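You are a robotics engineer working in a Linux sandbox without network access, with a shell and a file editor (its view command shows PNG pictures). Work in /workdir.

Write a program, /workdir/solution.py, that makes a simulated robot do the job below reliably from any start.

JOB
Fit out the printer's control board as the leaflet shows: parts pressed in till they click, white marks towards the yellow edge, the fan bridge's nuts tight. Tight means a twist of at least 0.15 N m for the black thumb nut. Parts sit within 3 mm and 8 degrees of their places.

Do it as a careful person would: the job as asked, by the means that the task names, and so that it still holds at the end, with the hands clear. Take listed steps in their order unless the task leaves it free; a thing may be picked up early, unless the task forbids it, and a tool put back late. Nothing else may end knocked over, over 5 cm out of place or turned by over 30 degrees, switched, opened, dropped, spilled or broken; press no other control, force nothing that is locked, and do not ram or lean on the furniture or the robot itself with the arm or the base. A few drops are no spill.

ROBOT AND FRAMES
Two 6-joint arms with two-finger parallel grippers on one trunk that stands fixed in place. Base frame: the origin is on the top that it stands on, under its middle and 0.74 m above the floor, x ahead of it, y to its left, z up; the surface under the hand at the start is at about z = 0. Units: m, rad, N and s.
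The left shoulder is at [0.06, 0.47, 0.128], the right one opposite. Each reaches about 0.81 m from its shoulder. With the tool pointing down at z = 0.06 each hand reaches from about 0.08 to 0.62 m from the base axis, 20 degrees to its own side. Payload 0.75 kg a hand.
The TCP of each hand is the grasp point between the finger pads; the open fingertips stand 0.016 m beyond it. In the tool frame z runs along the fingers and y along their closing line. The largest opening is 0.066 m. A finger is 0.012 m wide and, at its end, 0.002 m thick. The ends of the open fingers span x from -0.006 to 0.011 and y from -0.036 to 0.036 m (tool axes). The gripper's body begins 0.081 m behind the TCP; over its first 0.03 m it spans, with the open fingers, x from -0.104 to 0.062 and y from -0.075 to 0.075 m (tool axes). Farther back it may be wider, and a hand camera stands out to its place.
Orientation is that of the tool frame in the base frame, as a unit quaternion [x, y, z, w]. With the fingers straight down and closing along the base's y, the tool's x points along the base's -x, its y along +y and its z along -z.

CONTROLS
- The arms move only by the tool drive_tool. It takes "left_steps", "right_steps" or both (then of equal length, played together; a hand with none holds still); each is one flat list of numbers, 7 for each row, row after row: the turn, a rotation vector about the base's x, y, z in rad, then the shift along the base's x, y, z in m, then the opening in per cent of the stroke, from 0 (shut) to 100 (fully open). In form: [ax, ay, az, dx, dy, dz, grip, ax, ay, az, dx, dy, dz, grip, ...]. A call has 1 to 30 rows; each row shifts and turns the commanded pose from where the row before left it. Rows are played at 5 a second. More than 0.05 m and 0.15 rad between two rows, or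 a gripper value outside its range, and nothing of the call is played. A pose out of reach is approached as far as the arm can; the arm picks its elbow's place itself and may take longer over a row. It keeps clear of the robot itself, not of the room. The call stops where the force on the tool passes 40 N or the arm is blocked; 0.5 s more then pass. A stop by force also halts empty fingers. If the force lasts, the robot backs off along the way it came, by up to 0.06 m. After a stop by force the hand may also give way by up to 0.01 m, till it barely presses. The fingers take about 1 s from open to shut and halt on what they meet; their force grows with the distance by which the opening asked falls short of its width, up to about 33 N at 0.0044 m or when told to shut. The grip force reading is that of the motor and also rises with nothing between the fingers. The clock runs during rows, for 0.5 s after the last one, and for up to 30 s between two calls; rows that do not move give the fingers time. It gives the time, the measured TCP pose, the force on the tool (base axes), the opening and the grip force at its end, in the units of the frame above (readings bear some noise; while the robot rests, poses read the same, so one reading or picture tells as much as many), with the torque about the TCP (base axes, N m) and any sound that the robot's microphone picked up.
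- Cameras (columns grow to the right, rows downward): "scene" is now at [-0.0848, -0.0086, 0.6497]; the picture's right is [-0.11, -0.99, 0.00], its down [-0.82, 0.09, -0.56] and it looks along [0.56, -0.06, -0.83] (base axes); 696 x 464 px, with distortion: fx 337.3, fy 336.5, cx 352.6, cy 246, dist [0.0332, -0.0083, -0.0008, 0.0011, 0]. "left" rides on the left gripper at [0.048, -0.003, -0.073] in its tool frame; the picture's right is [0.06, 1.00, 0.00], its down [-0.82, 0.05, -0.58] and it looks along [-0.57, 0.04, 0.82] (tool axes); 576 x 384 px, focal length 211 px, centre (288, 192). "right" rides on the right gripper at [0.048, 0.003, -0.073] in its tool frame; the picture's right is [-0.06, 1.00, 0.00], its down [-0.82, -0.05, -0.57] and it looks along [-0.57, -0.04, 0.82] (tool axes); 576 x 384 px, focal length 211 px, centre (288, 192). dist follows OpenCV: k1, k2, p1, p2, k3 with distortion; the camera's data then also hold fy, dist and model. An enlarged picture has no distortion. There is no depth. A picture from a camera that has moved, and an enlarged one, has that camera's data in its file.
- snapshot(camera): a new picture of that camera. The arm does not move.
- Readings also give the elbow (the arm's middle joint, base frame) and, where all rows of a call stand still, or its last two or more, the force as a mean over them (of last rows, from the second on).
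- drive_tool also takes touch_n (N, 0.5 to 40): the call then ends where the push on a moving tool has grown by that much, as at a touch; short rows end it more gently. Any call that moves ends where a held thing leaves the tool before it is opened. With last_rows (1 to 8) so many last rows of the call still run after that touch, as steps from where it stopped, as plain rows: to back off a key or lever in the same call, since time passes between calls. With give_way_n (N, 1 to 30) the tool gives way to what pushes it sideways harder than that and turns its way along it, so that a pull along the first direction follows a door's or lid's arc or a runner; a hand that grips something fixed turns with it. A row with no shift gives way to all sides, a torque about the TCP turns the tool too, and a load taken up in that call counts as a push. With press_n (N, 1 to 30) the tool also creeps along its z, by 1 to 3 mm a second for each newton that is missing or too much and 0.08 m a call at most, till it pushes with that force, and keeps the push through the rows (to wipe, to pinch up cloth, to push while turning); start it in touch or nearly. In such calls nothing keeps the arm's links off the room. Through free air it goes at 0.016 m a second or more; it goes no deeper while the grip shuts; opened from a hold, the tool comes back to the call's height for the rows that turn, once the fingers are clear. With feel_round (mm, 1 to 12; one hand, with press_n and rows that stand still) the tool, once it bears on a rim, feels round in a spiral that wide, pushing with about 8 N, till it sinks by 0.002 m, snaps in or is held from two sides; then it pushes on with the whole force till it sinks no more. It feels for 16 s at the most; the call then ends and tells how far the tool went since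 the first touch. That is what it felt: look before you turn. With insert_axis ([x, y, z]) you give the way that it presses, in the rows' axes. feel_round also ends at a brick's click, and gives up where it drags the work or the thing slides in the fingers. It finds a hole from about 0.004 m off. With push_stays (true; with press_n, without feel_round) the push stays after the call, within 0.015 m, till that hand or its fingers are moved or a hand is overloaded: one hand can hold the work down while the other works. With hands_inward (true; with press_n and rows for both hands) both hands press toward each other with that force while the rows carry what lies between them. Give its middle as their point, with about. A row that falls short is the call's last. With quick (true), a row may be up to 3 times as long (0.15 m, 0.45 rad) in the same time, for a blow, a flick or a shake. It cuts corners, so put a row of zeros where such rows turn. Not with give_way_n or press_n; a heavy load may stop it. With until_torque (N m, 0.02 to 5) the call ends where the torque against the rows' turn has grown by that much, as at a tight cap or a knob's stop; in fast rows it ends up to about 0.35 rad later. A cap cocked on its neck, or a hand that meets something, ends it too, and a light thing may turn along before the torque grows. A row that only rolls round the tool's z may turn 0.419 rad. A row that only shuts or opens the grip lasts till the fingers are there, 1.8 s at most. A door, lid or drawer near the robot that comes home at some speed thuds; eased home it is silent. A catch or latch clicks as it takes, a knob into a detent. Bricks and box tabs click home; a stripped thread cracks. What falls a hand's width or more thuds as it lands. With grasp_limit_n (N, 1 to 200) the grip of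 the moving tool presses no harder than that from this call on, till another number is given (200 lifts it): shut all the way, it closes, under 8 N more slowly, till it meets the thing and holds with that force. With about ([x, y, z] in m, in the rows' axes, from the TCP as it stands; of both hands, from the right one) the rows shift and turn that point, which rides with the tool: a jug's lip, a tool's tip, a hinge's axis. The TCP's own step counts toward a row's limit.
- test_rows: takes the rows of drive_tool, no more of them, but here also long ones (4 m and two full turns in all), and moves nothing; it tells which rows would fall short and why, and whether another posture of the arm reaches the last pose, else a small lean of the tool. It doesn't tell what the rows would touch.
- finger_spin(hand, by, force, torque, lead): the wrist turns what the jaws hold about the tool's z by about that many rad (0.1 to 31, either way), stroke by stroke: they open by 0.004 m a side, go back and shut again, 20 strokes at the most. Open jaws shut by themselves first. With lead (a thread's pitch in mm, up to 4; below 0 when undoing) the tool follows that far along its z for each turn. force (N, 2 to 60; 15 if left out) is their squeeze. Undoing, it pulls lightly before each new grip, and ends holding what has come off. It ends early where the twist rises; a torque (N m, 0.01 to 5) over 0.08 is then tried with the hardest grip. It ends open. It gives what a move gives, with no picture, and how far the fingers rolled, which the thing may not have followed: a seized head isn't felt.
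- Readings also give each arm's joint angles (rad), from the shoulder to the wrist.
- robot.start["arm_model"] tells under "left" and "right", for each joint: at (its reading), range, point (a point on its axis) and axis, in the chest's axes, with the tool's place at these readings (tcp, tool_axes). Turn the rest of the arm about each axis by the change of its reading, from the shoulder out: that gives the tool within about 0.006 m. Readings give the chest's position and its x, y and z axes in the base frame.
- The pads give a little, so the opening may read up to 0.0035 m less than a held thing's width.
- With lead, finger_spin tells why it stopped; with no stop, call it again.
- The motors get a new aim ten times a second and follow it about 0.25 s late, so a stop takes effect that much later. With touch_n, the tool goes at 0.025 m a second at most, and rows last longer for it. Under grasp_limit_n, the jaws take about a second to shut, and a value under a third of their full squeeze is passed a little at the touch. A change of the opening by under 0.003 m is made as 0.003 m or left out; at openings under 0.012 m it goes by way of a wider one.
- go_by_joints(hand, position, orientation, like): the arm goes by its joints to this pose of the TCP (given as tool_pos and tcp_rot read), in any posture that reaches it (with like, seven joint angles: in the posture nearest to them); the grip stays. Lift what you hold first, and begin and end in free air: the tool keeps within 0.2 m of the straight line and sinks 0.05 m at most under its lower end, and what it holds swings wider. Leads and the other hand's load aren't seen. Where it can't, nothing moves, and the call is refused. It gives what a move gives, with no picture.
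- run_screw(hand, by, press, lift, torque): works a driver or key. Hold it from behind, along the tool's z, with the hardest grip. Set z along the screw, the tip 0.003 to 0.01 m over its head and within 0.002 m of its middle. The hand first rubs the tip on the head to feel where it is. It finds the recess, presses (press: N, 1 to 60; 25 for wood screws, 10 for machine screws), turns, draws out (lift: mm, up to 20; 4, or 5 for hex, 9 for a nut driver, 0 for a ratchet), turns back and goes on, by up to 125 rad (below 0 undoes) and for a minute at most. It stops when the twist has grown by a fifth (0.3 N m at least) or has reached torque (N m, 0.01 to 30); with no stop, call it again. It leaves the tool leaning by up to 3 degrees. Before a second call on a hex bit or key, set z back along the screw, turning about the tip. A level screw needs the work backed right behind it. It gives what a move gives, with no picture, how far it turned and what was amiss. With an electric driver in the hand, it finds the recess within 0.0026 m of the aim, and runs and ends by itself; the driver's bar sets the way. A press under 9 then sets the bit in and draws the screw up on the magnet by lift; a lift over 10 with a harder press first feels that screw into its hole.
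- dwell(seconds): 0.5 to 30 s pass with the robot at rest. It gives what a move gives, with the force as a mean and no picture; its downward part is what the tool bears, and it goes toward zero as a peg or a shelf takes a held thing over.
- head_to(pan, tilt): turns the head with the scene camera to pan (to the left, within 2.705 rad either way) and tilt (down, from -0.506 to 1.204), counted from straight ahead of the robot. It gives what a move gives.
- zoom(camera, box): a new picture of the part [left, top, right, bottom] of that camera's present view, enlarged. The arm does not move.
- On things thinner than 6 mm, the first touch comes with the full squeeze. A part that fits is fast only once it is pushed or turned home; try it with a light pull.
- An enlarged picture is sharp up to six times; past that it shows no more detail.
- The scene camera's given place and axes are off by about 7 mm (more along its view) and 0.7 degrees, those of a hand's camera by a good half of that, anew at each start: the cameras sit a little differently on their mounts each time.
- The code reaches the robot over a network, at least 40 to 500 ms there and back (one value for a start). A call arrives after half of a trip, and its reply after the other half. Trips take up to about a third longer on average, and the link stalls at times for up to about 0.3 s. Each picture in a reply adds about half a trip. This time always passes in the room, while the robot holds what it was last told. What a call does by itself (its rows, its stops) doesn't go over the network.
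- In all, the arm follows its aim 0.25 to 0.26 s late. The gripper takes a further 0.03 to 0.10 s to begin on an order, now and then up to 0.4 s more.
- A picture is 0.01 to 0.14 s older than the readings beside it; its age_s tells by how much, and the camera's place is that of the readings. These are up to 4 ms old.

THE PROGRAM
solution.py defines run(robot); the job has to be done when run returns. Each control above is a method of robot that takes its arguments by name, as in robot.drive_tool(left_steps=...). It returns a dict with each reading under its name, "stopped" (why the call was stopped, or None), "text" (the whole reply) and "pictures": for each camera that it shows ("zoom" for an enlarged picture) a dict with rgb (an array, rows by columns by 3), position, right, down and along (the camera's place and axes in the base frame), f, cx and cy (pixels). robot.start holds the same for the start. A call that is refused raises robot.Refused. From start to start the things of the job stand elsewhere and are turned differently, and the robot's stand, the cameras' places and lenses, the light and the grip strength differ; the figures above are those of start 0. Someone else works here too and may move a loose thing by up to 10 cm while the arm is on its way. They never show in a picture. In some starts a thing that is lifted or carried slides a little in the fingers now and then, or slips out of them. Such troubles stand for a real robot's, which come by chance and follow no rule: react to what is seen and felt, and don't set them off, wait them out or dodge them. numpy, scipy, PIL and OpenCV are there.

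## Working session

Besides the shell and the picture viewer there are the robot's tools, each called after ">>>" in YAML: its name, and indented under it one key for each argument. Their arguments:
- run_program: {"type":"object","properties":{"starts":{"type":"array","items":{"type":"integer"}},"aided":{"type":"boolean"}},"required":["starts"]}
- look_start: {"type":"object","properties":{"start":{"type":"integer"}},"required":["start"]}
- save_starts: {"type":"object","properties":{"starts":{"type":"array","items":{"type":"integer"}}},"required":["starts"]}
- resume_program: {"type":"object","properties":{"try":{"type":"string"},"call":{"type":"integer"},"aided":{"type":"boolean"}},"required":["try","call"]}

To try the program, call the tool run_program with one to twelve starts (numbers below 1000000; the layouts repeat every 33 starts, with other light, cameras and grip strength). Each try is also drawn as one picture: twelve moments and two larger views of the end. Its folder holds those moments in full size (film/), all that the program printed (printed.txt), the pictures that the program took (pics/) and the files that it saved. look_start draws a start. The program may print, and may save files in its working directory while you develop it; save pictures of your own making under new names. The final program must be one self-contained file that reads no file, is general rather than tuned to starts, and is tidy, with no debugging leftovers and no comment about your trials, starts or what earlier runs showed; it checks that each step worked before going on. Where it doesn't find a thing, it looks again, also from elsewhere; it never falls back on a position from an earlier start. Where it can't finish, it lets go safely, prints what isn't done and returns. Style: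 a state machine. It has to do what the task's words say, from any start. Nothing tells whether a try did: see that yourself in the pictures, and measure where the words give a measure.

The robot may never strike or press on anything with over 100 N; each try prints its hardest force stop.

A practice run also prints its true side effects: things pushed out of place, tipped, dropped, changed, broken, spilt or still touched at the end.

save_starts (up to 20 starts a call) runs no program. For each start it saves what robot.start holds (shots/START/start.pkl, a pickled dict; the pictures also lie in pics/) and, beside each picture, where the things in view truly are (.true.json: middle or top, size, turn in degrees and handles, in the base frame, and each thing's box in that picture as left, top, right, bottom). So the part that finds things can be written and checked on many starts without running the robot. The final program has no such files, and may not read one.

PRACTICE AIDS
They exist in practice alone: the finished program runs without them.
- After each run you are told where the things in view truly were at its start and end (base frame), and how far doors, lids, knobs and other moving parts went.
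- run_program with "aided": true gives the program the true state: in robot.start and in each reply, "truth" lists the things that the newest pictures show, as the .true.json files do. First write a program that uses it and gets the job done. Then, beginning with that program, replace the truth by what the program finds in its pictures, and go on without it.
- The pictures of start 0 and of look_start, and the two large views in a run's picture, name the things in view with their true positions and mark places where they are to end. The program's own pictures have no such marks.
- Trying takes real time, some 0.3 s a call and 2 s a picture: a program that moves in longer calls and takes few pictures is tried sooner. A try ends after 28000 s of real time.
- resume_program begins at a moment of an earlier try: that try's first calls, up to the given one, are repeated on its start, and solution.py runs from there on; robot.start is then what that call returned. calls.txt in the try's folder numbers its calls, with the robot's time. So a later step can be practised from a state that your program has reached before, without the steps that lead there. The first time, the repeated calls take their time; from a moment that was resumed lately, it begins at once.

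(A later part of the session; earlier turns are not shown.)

```bash
cd /workdir && cat src/50_rig.py && cat dev/debug.py
```

```text
# ---------------------------------------------------------------------------------------------
# The robot
# ---------------------------------------------------------------------------------------------

class Trouble(Exception):
    """A step did not work out. The graver the trouble, the more failures it counts for."""
    weight = 1


class Bump(Trouble):
    """An arm has run into something."""
    weight = 3


class Missing(Trouble):
    """A long search has found nothing."""
    weight = 7


SAG = np.zeros(6)  # rad that each joint gives per N m of load
GAINS = np.array([43.0, 265, 227, 10, 37, 10])  # N m that each motor pulls with per rad that it is off its aim


class Camera:
    """Takes pictures. `mount` is its pose on whatever carries it."""

    def __init__(self, rig, name):
        shot = rig.robot.start["pictures"][name]
        self.rig, self.name = rig, name
        self.white = np.percentile(shot["rgb"].reshape(-1, 3), 98, axis=0)
        self.lens = Picture.of(shot, self.white)
        self.barrel = np.array(shot.get("dist", (0, 0))[:2], float)
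        self.mount = self.given_mount = self.lens.camera

    @property
    def pose(self):
        return self.mount

    def snapshot(self):
        return self.develop(self.rig.ask("snapshot", camera=self.name)["pictures"][self.name])

    def close_up(self, points):
        """An enlarged picture that holds these points of the base frame."""
        seen = carry(inverse(self.pose), np.reshape(points, (-1, 3)))
        flat = seen[:, :2] / np.maximum(seen[:, 2:], 15)
        square = np.minimum((flat ** 2).sum(1, keepdims=True), 2)
        pixels = self.lens.focal * flat * (1 + self.barrel[0] * square + self.barrel[1] * square ** 2) + self.lens.centre
        size, low, high = self.lens.size, pixels.min(0), pixels.max(0)
        half = np.ceil(size[0] * np.clip(((high - low) / size).max(), 1 / 6, 1) / 6) * np.array([3, 2])
        corner = np.round(np.clip((low + high) / 2, half, size - half) - half)
        box = [int(value) for value in (*corner, *(corner + 2 * half))]
        return self.develop(self.rig.ask("zoom", camera=self.name, box=box)["pictures"]["zoom"])

    def develop(self, shot):
        picture = Picture.of(shot, self.white)
        picture.camera = self.pose
        return picture


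class Arm(Camera):
    """An arm with its camera. `motors` are its joints as read, `joints` as they truly stand."""

    def __init__(self, rig, name):
        super().__init__(rig, name)
        self.offsets = np.zeros(6)
        self.read(rig.robot.start)
        self.mount = self.given_mount = inverse(self.tool) @ self.mount
        self.aim = self.motors.copy()   # the joints that the motors pull towards
        self.command = DOWN             # the orientation that the rows have asked for so far
        self.grip = self.opening        # the opening asked for
        self.load = None                # the part that it holds, if any
        side = np.sign(SHOULDERS[name][1])
        self.home = backward(name, pose(DOWN, (300, side * 520, 250)))

    def read(self, reply):
        self.motors = backward(self.name, pose(Rotation.from_quat(reply[self.name + "_tcp_rot"]).as_matrix(),
                                               1000 * np.array(reply[self.name + "_tool_pos"])))
        self.opening = 1000 * reply[self.name + "_opening"]
        self.force = np.array(reply.get(self.name + "_mean force", reply[self.name + "_wrist_force"]))
        self.torque = np.array(reply[self.name + "_torque"])
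        self.update()

    def update(self):
        self.joints = self.motors + self.slack(self.motors)
        self.tool = forward(self.name, self.joints)

    def slack(self, joints):
        return self.offsets + SAG * gravity_loads(self.name, joints)

    @property
    def pose(self):
        return self.tool @ self.mount

    def fingers(self):
        """The fingers, with their poses in the base frame."""
        return [(shape, self.tool @ place) for shape, place in finger_places(self.opening)]

    def dead_band(self):
        """How far each joint stays behind its aim, for friction."""
        wrist = self.tool[:3, 3] - WRIST_TO_TCP * self.tool[:3, 2] - SHOULDERS[self.name]
        return np.array([2.3, 2 + 0.022 * norm(wrist[:2]), 5.5, 3, 3, 2.3]) / 1000

    def eased(self, goal):
        """A tool pose, leaned about the fingertips as far as it takes to keep the elbow bent."""
        tips, wrist = carry(goal, TIP), carry(goal, -WRIST_TO_TCP * Z)
        span = wrist - SHOULDERS[self.name]
        axis = np.cross(unit(span), wrist - tips)
        return nudge(np.r_[unit(axis) * max(0.0, norm(span) - LONGEST_SPAN) / max(norm(axis), 100), 0, 0, 0], tips) @ goal

    def steps(self, start, end, least=1):
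        """Rows that take the aim from some joint angles to others."""
        step = gap(forward(self.name, start), forward(self.name, end))
        count = max(least, int(max(norm(step[:3]) / 0.145, norm(step[3:]) / 48)) + 1)
        return [step / count] * count

    def line(self, goal, stride):
        """Postures along a straight way of the fingertips to a tool pose, at most `stride` mm apart."""
        step, tips = gap(self.tool, goal, TIP), carry(self.tool, TIP)
        count = int(max(norm(step[3:]) / stride, norm(step[:3]) / 0.1)) + 1
        return backward(self.name, np.array([nudge(step * k / count, tips) @ self.tool for k in range(1, count + 1)]))


class Rig:
    """The robot's calls, with the joints' friction allowed for."""

    def __init__(self, robot):
        self.robot = robot
        self.clicks = 0
        self.arms = [Arm(self, "left"), Arm(self, "right")]
        self.scene = Camera(self, "scene")

    def other(self, arm):
        return self.arms[1 - self.arms.index(arm)]

    def ask(self, control, **arguments):
        """Calls a control, and listens for clicks."""
        try:
            reply = getattr(self.robot, control)(**arguments)
        except self.robot.Refused as refusal:
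            raise Trouble(f"{control} was refused: {refusal}") from None
        self.clicks += any("heard" in line and "snap" in line for line in reply["text"].splitlines())
        return reply

    def call(self, control, **arguments):
        """Calls a control that moves the arms."""
        reply = self.ask(control, **arguments)
        for arm in self.arms:
            arm.read(reply)
        return reply

    def rows(self, arm, steps, **options):
        """Plays steps (turn, shift in mm) of one arm's aim, with its grip as set."""
        grip = float(np.clip(100 * arm.grip / FULL_OPENING, 0, 100))
        flat = [float(value) for step in steps for value in (*step[:3], *(np.array(step[3:]) / 1000), grip)]
        reply = self.call("drive_tool", **{arm.name + "_steps": flat}, **options)
        arm.command = functools.reduce(lambda R, step: turn(step[:3]) @ R, steps, arm.command)
        measured = forward(arm.name, arm.motors)[:3, :3]
        if reply["stopped"] or "out of reach" in reply["text"] or angle_between(arm.command, measured) > 0.2:
            arm.command = measured
        return reply

    def follow(self, arm, postures, rest=0, **options):
        """Leads an arm through these postures, one to a row. Returns the last reply."""
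        band, start = arm.dead_band(), arm.motors
        last, aim, steps = start, arm.aim, []
        lead, pushed = np.clip(aim - start, -band, band), np.zeros(6, bool)
        for wanted in postures - arm.slack(postures):
            moving = np.abs(wanted - last) > 0.0006
            lead, pushed = np.where(moving, np.sign(wanted - last) * band, lead), pushed | moving
            last = np.where(moving, wanted, last)
            steps += arm.steps(aim, last + lead)
            aim = last + lead
        steps += [np.zeros(6)] * rest
        for first in range(0, len(steps), 30):
            reply = self.rows(arm, steps[first:first + 30], **options)
            if reply["stopped"]:
                arm.aim = arm.motors.copy()
                return reply
        arm.aim = np.where(pushed, arm.motors + lead, np.clip(aim, arm.motors - band, arm.motors + band))
        return reply

    def lead(self, arm, postures, rest=1):
        """The same, where nothing should stop the arm."""
        stopped = self.follow(arm, postures, rest)["stopped"]
        if stopped:
            raise (Trouble if "left the tool" in stopped else Bump)(stopped)

    def move(self, arm, goal, stride=12.0, rest=1):
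        """Moves the tool straight to a pose."""
        postures = arm.line(goal, stride)
        if leeway(postures).min() < -0.1 or norm(gap(forward(arm.name, postures[-1]), goal)[3:]) > 1:
            raise Trouble("a pose is out of reach")
        self.lead(arm, postures, rest)

    def settle(self, arm, goal, across=0.6, along=1.0, tries=6, points=(TIP,)):
        """Corrects the tool till some points of it are within so many mm of their goals, across and along the fingers."""
        for attempt in range(tries + 1):
            errors = np.array([gap(arm.tool, goal, point) for point in points]) @ twice(goal)
            ease = 1 + 0.15 * max(0, attempt - 2)
            if (np.hypot(*errors[:, 3:5].T).max() < across * ease and np.abs(errors[:, 5]).max() < along * ease
                    and norm(errors[0, :3]) < 1.2 * DEG):
                return True
            if attempt == tries or attempt and arm.force[2] > 12:
                return False
            self.move(arm, goal)

    def withdraw(self, arm, way, stride=12.0):
        """Shifts the fingertips, as far as the arm reaches."""
        postures = np.clip(arm.line(arm.eased(shift(way) @ arm.tool), stride), JOINT_LOW - 0.08, JOINT_HIGH + 0.08)
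        self.lead(arm, postures)

    def push(self, arm, point, forces, sways=None):
        """Presses at a point with one force after the other, a row each, while the aim sways by small moves."""
        effects, band = joint_effects(arm.name, arm.joints, point), arm.dead_band()
        aim, steps = arm.aim, []
        for force, sway in zip(forces, np.zeros((len(forces), 6)) if sways is None else sways):
            strain = effects[3:].T @ force / 1000 / GAINS
            wanted = arm.motors + strain + np.clip(2 * strain, -band, band) + np.linalg.solve(effects, sway)
            steps += arm.steps(aim, wanted)
            aim = wanted
        reply = self.rows(arm, steps)
        arm.aim = arm.motors.copy() if reply["stopped"] else aim
        return reply

    def roll(self, arm, angle, pace=0.4, **options):
        """Turns the wrist alone, by `pace` rad a row at most. Says whether it got to the end."""
        count, axis = int(abs(angle) / pace) + 1, arm.command[:, 2]
        for rows in np.array_split(np.arange(count), (count + 29) // 30):
            if self.rows(arm, [np.r_[axis * angle / count, 0, 0, 0]] * len(rows), **options)["stopped"]:
                arm.aim = arm.motors.copy()
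                return False
        arm.aim = arm.aim + angle * np.eye(6)[5]
        return True

    def relax(self, arm):
        """Takes all push off the tool."""
        steps, arm.aim = arm.steps(arm.aim, arm.motors, 2), arm.motors.copy()
        self.rows(arm, steps)

    def set_grip(self, arm, opening, **options):
        arm.grip = float(np.clip(opening, 0, FULL_OPENING))
        return self.rows(arm, [np.zeros(6)], **options)
# development aids, appended to the program
import pickle as _pickle, time as _time, sys as _sys
_sys.path.insert(0,'/workdir/dev')
np.set_printoptions(precision=2,suppress=True,linewidth=170)
_LOG=open('log.txt','w',buffering=1); _CLOCK=[0.0,0]
_VERBOSE=[False]; _LAST=[]; _PIC=[]
def say(*a): print('[%4.0f #%d]'%tuple(_CLOCK),*a,file=_LOG)
def _wrap(cls,name,after=None,before=None):
    f=getattr(cls,name)
    def g(self,*a,**k):
        if before: before(self,*a,**k)
        r=f(self,*a,**k)
        if after: after(r,self,*a,**k)
        return r
    setattr(cls,name,g)
def _called(r,self,control,**k):
    _CLOCK[0]=r['clock']; _CLOCK[1]+=1
    if 'truth' in r: TRUTH[:]=r['truth']
    extra=[l for l in r['text'].split('\n') if not l.startswith(('clock','left_','right_','chest','head pan','left joints','right joints','truth','stops so far'))]
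    if r['stopped'] or extra: say('   reply',control,r['stopped'],' | '.join(extra)[:400])
    _pickle.dump(dict(n=_CLOCK[1],control=control,args=k,clock=r['clock'],stopped=r['stopped'],arms={a.name:dict(motors=a.motors,joints=a.joints,aim=a.aim,tool=a.tool,force=a.force,torque=np.array(r[a.name+'_torque']),opening=a.opening) for a in self.arms}),_CALLS); _CALLS.flush()
TRUTH=[]; _CALLS=open('calls.pkl','wb')
_wrap(Rig,'call',_called)
_wrap(Rig,'ask',lambda r,s,c,**k: c in('zoom','snapshot') and 'heard' in r['text'] and say('   reply',c,[l for l in r['text'].split('\n') if 'heard' in l]))
def _developed(P,self,shot):
    _CLOCK[1]+=1; P.number=_CLOCK[1]; P.white=self.white; P.cam=self.name; _PIC[:]=[P]
_wrap(Camera,'develop',_developed)
def _name(shape):
    for k,v in globals().items():
        for o in (v.values() if isinstance(v,dict) else v if isinstance(v,list) else [v]):
            if o is shape: return k
            if isinstance(o,Kind) and o.shape is shape: return o.name
    return 'other'
def _tracked(fit,self,T,spread,pivot=None,*a,**k):
    P=self.picture; pv=self.shape.middle if pivot is None else pivot; g=twice(T).T@gap(T,fit.pose,pv); sd=np.sqrt(np.diag(fit.covariance))
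    if _VERBOSE[0]: say('   track',getattr(P,'cam',''),getattr(P,'number',''),_name(self.shape),'e %.2f c %.2f seen %.0f'%(fit.edges,fit.colour,fit.seen),'moved',g[:3]/DEG,g[3:],'sd',sd[:3]/DEG,sd[3:])
    _LAST[:]=[fit,self]
_wrap(Matcher,'track',_tracked)
# state saving for resumed runs
def _known():
    out={}
    for k,v in globals().items():
        for n,o in (v.items() if isinstance(v,dict) else enumerate(v) if isinstance(v,list) else [(None,v)]):
            if k.startswith('_'): continue
            if isinstance(o,(Kind,Shape)): out[(k,n)]=o
            if isinstance(o,Kind):
                for j,g in enumerate(o.grips): out[(k,n,j)]=g
    for k,v in globals().items():
        if isinstance(v,type) and v.__module__==Shape.__module__ : out[('class',k)]=v
    return out
def save(b,tag):
    known={id(o):k for k,o in _known().items()}; rb=(b.bench if hasattr(b,'bench') else b).rig.robot; known[id(rb)]='robot'
    class Pk(_pickle.Pickler):
        def persistent_id(self,o): return known.get(id(o))
        def reducer_override(self,o):
            if isinstance(o,Picture): return (type(o),(o.rgb[:1,:1],o.focal,o.centre,o.camera),{'size':o.size})
            if isinstance(o,Planner): return (type(o),(o.bench,o.kind,o.seat[:3,3]))
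            return NotImplemented
    with open('state_%s.pkl'%tag,'wb') as f: Pk(f).dump((b,SAG,list(_CLOCK),list(TRUTH)))
    say('saved',tag)
def load(robot,path):
    known=_known(); known['robot']=robot
    class Up(_pickle.Unpickler):
        def persistent_load(self,k): return known[k]
    b,sag,clock,truth=Up(open('/workdir/runs/'+path,'rb')).load(); SAG[:]=sag; _CLOCK[:]=clock; TRUTH[:]=truth
    for a in getattr(b,'rig').arms:
        if not hasattr(a,'command'): a.command=forward(a.name,a.motors)[:3,:3]
    return b
_PICS=open('pics.pkl','wb')
def keep(P,tag,**k): _pickle.dump(dict(tag=tag,n=P.number,cam=P.cam,white=P.white,focal=P.focal,centre=P.centre,camera=P.camera,jpg=cv2.imencode('.jpg',np.clip(P.rgb*P.white+0.5,0,255).astype('u1'),[1,97,cv2.IMWRITE_JPEG_SAMPLING_FACTOR,cv2.IMWRITE_JPEG_SAMPLING_FACTOR_444])[1],**k),_PICS); _PICS.flush()
def report(b):
    c=b.calibration; sd=np.sqrt(np.diag(c.covariance)); u=np.r_[[1/DEG]*3,1,1,1]
    say('board',c.board[:3,3],turn_vector(c.board[:3,:3])/DEG,'sd',sd[c.slots['board']]*u)
    for a in b.rig.arms: say(a.name,a.offsets/DEG,'sd',sd[c.slots[a.name+' joints']]/DEG,'mount',a.mount[:3,3],'sd',sd[c.slots[a.name]]*u,a.white)

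def _hid(h): return [(s.solids,p) for s,p in h]
def _watch(f):
    def g(self,camera,part,angle,distance,picture=None,astray=np.eye(4)):
        before=part.pose; cov=part.covariance; fits=[]; tr=Matcher.track
        def t(m,*a,**k): r=tr(m,*a,**k); fits.append(r); return r
        Matcher.track=t
        try: r=f(self,camera,part,angle,distance,picture,astray)
        finally: Matcher.track=tr
        fit=min(fits,key=lambda q:np.abs(camera.pose@q.pose-part.pose).sum()); P=picture or _PIC[0]; flip=angle_between(before,part.pose)>2.5 and part.kind.flip is not None
        b=before@part.kind.flip if flip else before; m=part.kind.shape.middle; ray=unit(part.middle-camera.pose[:3,3]); own=ray@part.pose[:3,:3]
        d=gap(b,part.pose if r else camera.pose@fit.pose,m); raw=gap(part.pose,camera.pose@fit.pose,m)
        say('  watch',camera.name,part.kind.name,'OK' if r else 'BAD','e %.2f c %.2f seen %.0f sure %.0f'%(fit.edges,fit.colour,fit.seen,part.sure),'FLIP'*flip,'turned %.1f side %.1f depth %.1f (raw %+.1f %.1fdeg) sd %.1f'%(norm(d[:3])/DEG,norm(d[3:]-ray*(d[3:]@ray)),d[3:]@ray,raw[3:]@ray,norm(raw[:3])/DEG,np.sqrt(own@part.covariance[3:,3:]@own)))
        keep(P,'watch' if r else 'BAD',T=inverse(camera.pose)@part.pose if r else fit.pose,kind=part.kind.name,prior=inverse(camera.pose)@before,cov=cov,doubt=(angle,distance),hidden=_hid(self.covers(camera,part,astray)))
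        return r
    return g
Bench.watch=_watch(Bench.watch)
def _ground(f):
    def g(self,part):
        h=self.height(part); f(self,part); say('  afloat %.1f -> %.1f'%(h,self.height(part)))
    return g
Bench.ground=_ground(Bench.ground)
def _compared(r,s,part,taker):
    fit,m=_LAST; E=inverse(part.holder.pose)@taker.tool; d=gap(np.eye(4),inverse(E)@fit.pose,TIP)
    say('  hands e %.2f seen %.0f'%(fit.edges,fit.seen),d[:3]/DEG,d[3:],'sd',np.sqrt(np.diag(fit.covariance))[3:]); keep(m.picture,'hands',T=fit.pose,prior=E,opening=taker.opening,kind='hand',hidden=_hid(m.hidden))
_wrap(Bench,'compare_hands',_compared)
_wrap(Calibration,'surprise',lambda r,s,c,fit,p:say('  board view',c.name,'e %.2f c %.2f seen %.0f surprise %.1f'%(fit.edges,fit.colour,fit.seen,r)))
def _locate(f):
    def g(picture,kind,near,hidden):
        fit=f(picture,kind,near,hidden); T=picture.camera@fit.pose
        say('  locate',kind.name,'e %.2f c %.2f seen %.0f score %.0f'%(fit.edges,fit.colour,fit.seen,fit.score),carry(T,kind.shape.middle),'tilt %.0f'%(np.arccos(T[2,2])/DEG))
        keep(picture,'locate' if fit.good else 'no',T=fit.pose,kind=kind.name,near=near,hidden=_hid(hidden)); return fit
    return g
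locate=_locate(locate)
def _state(name):
    f=getattr(Job,name)
    def g(self):
        if name=='begin_part': save(self,str(len(self.bench.fitted)))
        if name in ('insert','lay_bridge','start_nut','tighten'): save(self,name+str(len(self.bench.fitted)))
        say('STATE',name,self.todo[0][0].name if self.todo else '','cpu %.0f'%_time.process_time())
        try: return f(self)
        except Trouble as t: say('TROUBLE',t); raise
    g.__name__=name; setattr(Job,name,g)
for _n in 'calibrate locate_bridge begin_part find pick inspect hand_over insert release check press recover give_up finish lay_bridge check_bridge start_nut screw tighten check_nut check_again put_down'.split():
    if hasattr(Job,_n): _state(_n)
_wrap(Finder,'examine',before=lambda s,spot:say(' examine',spot))
_wrap(Finder,'examine_bridge',lambda r,s,spot:(say(' bridge',spot,'e %.2f c %.2f'%(_LAST[0].edges,_LAST[0].colour),r and r.middle),keep(_PIC[0],'bridge',T=inverse(_PIC[0].camera)@r.pose if r else _LAST[0].pose,kind=BRIDGE.name)))
_wrap(Finder,'look_around',lambda r,s,t:(say(' look around',t),keep(_PIC[0],'around')))
_wrap(Finder,'survey',lambda r,s:say(' survey',' '.join('%s(%.0f,%.0f):%.0f'%(q.colour,*q.at[:2],q.area) for q in s.bench.spots)))
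_COST=[0]; _wrap(Planner,'onward',lambda r,*a:_COST.__setitem__(0,r[0]))
def _g(g): return 'None' if g is None else 'z %s y %s tip %s w %.1f c %.2f'%(g.tool[:3,2],g.tool[:3,1],carry(g.tool,TIP),g.width,g.cost)
_wrap(Planner,'first_grasp',lambda r,s,part:say(' first grasp',r[0].name,_g(r[1]),'lean %.0f slant %.0f'%(lean(part.pose@r[1].tool)/DEG,r[1].slant/DEG)))
_wrap(Job,'inspect',lambda r,s:say(' next grasp (%.1f)'%_COST[0],_g(s.grasp),'| held',_g(s.planner.hold(s.part)[0])))
Job.inspect.__name__='inspect'
_wrap(Planner,'meeting',lambda r,s,part,g:say(' meeting',forward(part.holder.name,r)[:3,3],r))
_wrap(Rig,'set_grip',lambda r,s,arm,o,**k:say('  grip',arm.name,'%.1f -> %.1f'%(o,arm.opening)))
_wrap(Rig,'settle',lambda r,s,arm,goal,across=0,along=0,tries=0,points=(TIP,):say('  settled',r,twice(goal).T@gap(goal,arm.tool,np.mean(points,0))*np.r_[[1/DEG]*3,1,1,1]))
_SOCKET=[]
def _sighted(S,s,*a):
    _SOCKET[:]=[S,s]; t,a=s.offset(S); fit=_LAST[0]; d=gap(s.bench.board@s.seat,S)
    say('  sight e %.2f seen %.0f'%(fit.edges,fit.seen),'board off',d[:3]/DEG,d[3:],'=> turn',t/DEG,'end',a); keep(_LAST[1].picture,'board',T=fit.pose,kind='board',hidden=_hid(_LAST[1].hidden))
_wrap(Job,'sight',_sighted)
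def _pushed(r,s,arm,point,forces,sways=None):
    e=''
    if _SOCKET and _SOCKET[1].part is not None and _SOCKET[1].part.holder is arm: t,a=_SOCKET[1].offset(_SOCKET[0]); e='turn %s end %s'%(t/DEG,a)
    say('  push %.0f'%norm(forces[-1]),'F',arm.force,e or carry(arm.tool,TIP),'open %.1f'%arm.opening)
_wrap(Rig,'push',_pushed)
_wrap(Job,'see_placed',lambda r,s,*a:say('  placed e %.2f'%_LAST[0].edges,s.offset(r)[0]/DEG,s.offset(r)[1],'board',s.bench.board[:2,3]))
_wrap(Rig,'roll',lambda r,s,arm,angle,*a,**k:say('  roll %.2f'%angle,r,'q6 %.2f T %.2f'%(arm.motors[5],arm.torque[2]),'F',arm.force,'tcp',arm.tool[:3,3],'lean %.1f'%(lean(arm.tool)/DEG),'elbow %.2f'%arm.joints[2]))
def _deadline(s,*a,**k):
    if _CLOCK[0]>DEADLINE[0]: raise SystemExit('deadline')
DEADLINE=[3600]; _wrap(Rig,'relax',before=_deadline); _wrap(Room,'travel',before=_deadline)
_wrap(Job,'lift_off',lambda r,s,rim,S:say('  lifted',r,s.offset(S)[1]))
_SEEN=[]; _wrap(Job,'see_socket',lambda r,*a:_SEEN.__setitem__(slice(None),[r]))
_wrap(Job,'has_risen',lambda r,s,S,h:say('  risen',r,'by %.1f of %.1f e %.2f'%((_SEEN[0]-S)[2,3],s.offset(S)[1][2],_LAST[0].edges)))
_wrap(Job,'land',lambda r,s,*a:say('  landed'))
_wrap(Bench,'follow_board',lambda r,s:say('  board now',s.board[:3,3],turn_vector(s.board[:3,:3])/DEG))
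_wrap(Job,'misfit',lambda r,s:say('  sits',r[:3]/DEG,r[3:]))
def verdict(job):
    rig=job.rig; P=rig.scene.close_up(carry(job.bench.board,BOARD.hull*1.2)); keep(P,'end'); r=rig.robot.snapshot(camera='scene'); T=r.get('truth')
    if T:
        T=T.get('things',T) if isinstance(T,dict) else T; B=[t for t in T if t['name']=='fan bridge'][0]; a=B['yaw']; a=(a+90+90)%180-90
        for t in T:
            d=spin(2,-a*DEG)@(1000*(np.array(t['centre'])-B['centre']))+(44,0,0); say('TRUE',t['name'],d.round(1),'yaw %.0f tilt %.0f'%((t['yaw']-a+180)%360-180,t.get('tilt',0)))
    import resource; say('END clicks',rig.clicks,'todo',len(job.todo),'cpu %.0f'%_time.process_time(),'mem',resource.getrusage(0).ru_maxrss//1024)
def run(robot):
    job=Job(robot); job.run(job.clear_view); verdict(job)
```

```bash
cd /workdir && cat dev/lg.sh dev/ed.py dev/ends.sh && grep -n "pop" runs/0{36,37,39,40,41}_start*/log.txt | head -20; grep -n "STATE press" runs/0{3,4}*_start*/log.txt | head -40
```

```text
#!/bin/bash
# lg.sh RUN from to [pattern]
awk -v a=$2 -v b=$3 '{s=$0; sub(/^\[ */,"",s); t=s+0; if(t>=a&&t<=b) print}' /workdir/runs/$1/log.txt | grep -v -E "saved|survey|None stops so far" | grep -E "${4:-.}" | sed -E 's/ +/ /g; s/\[ /[/g; s/ \]/]/g; s/Spot\(colour=//; s/at=array//' | cut -c1-${W:-170}
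def sub(path, old, new):
    path='/workdir/'+path; s=open(path).read(); assert s.count(old)==1, (path, s.count(old), old[:70]); open(path,'w').write(s.replace(old,new))
def between(path, start, end, new):
    path='/workdir/'+path; s=open(path).read(); assert s.count(start)==1, (path, s.count(start), start[:70]); a=s.index(start); b=s.index(end,a+1) if end else len(s); open(path,'w').write(s[:a]+new+s[b:])
#!/bin/bash
for r in /workdir/runs/$1_*; do echo -n "$(basename $r) $(grep END $r/log.txt | cut -c1-45) "; grep -B3 "STATE check_nut" $r/log.txt | grep roll | sed -E 's/.* T ([-0-9.]+).*/\1/' | tr '\n' ' '; grep -A3 "STATE check_nut" $r/log.txt | grep placed | sed -E 's/ +/ /g; s/ \]/]/g; s/.* ([-0-9.]+)\] board.*/ nut \1;/' | tr '\n' ' '; echo; done
runs/036_start37/log.txt:938:[1825 #1140]    reply drive_tool stopped in row 20 (right hand): the force on the tool passed its limit at 40 N (the readings are from after the stop); the commanded pose is now the measured one heard: pop, thud | stops so far: 4, the hardest at 44 N | stopped in row 20 (right hand): the force on the tool passed its limit at 40 N (the readings are from after the stop); the commanded pose is now the measured one
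runs/036_start37/log.txt:958:[1853 #1159]    reply drive_tool None heard: pop | stops so far: 4, the hardest at 44 N
runs/036_start37/log.txt:1002:[1956 #1219]    reply drive_tool None heard: pop | stops so far: 4, the hardest at 44 N
runs/036_start37/log.txt:1106:[2177 #1333]    reply drive_tool None heard: pop | stops so far: 7, the hardest at 44 N
runs/036_start37/log.txt:1203:[2415 #1453]    reply drive_tool None heard: pop | stops so far: 7, the hardest at 44 N
runs/036_start37/log.txt:1226:[2466 #1479]    reply drive_tool None heard: pop | stops so far: 7, the hardest at 44 N
runs/036_start37/log.txt:1277:[2589 #1541]    reply drive_tool None heard: pop | stops so far: 8, the hardest at 46 N
runs/036_start37/log.txt:1285:[2599 #1547]    reply drive_tool None heard: pop | stops so far: 9, the hardest at 46 N
runs/041_start71/log.txt:486:[ 861 #547]    reply drive_tool None heard: pop
runs/036_start40/log.txt:336:[ 637 #387] STATE press wireless module cpu 26
runs/037_start45/log.txt:399:[ 733 #483] STATE press wireless module cpu 26
runs/037_start45/log.txt:415:[ 748 #495] STATE press wireless module cpu 27
runs/037_start45/log.txt:538:[ 853 #576] STATE press wireless module cpu 32
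runs/037_start45/log.txt:1155:[1562 #1002] STATE press blue fuse cpu 78
runs/037_start46/log.txt:313:[ 453 #283] STATE press gold driver cpu 16
runs/037_start46/log.txt:338:[ 471 #297] STATE press gold driver cpu 16
runs/039_start49/log.txt:402:[ 801 #497] STATE press processor cpu 32
runs/039_start58/log.txt:106:[ 249 #152] STATE press blue driver cpu 14
runs/039_start58/log.txt:117:[ 264 #164] STATE press blue driver cpu 15
runs/039_start60/log.txt:349:[ 658 #410] STATE press wireless module cpu 31
runs/040_start52/log.txt:280:[ 551 #327] STATE press red driver cpu 26
runs/040_start52/log.txt:406:[ 791 #479] STATE press wireless module cpu 39
runs/040_start58/log.txt:334:[ 664 #394] STATE press wireless module cpu 36
runs/040_start62/log.txt:198:[ 508 #245] STATE press gold driver cpu 23
runs/040_start62/log.txt:209:[ 525 #256] STATE press gold driver cpu 23
runs/040_start64/log.txt:328:[ 597 #369] STATE press wireless module cpu 31
runs/040_start64/log.txt:341:[ 614 #383] STATE press wireless module cpu 31
runs/041_start71/log.txt:198:[ 378 #224] STATE press gold driver cpu 20
runs/041_start71/log.txt:212:[ 392 #236] STATE press gold driver cpu 20
runs/041_start71/log.txt:484:[ 858 #545] STATE press stick cpu 41
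```

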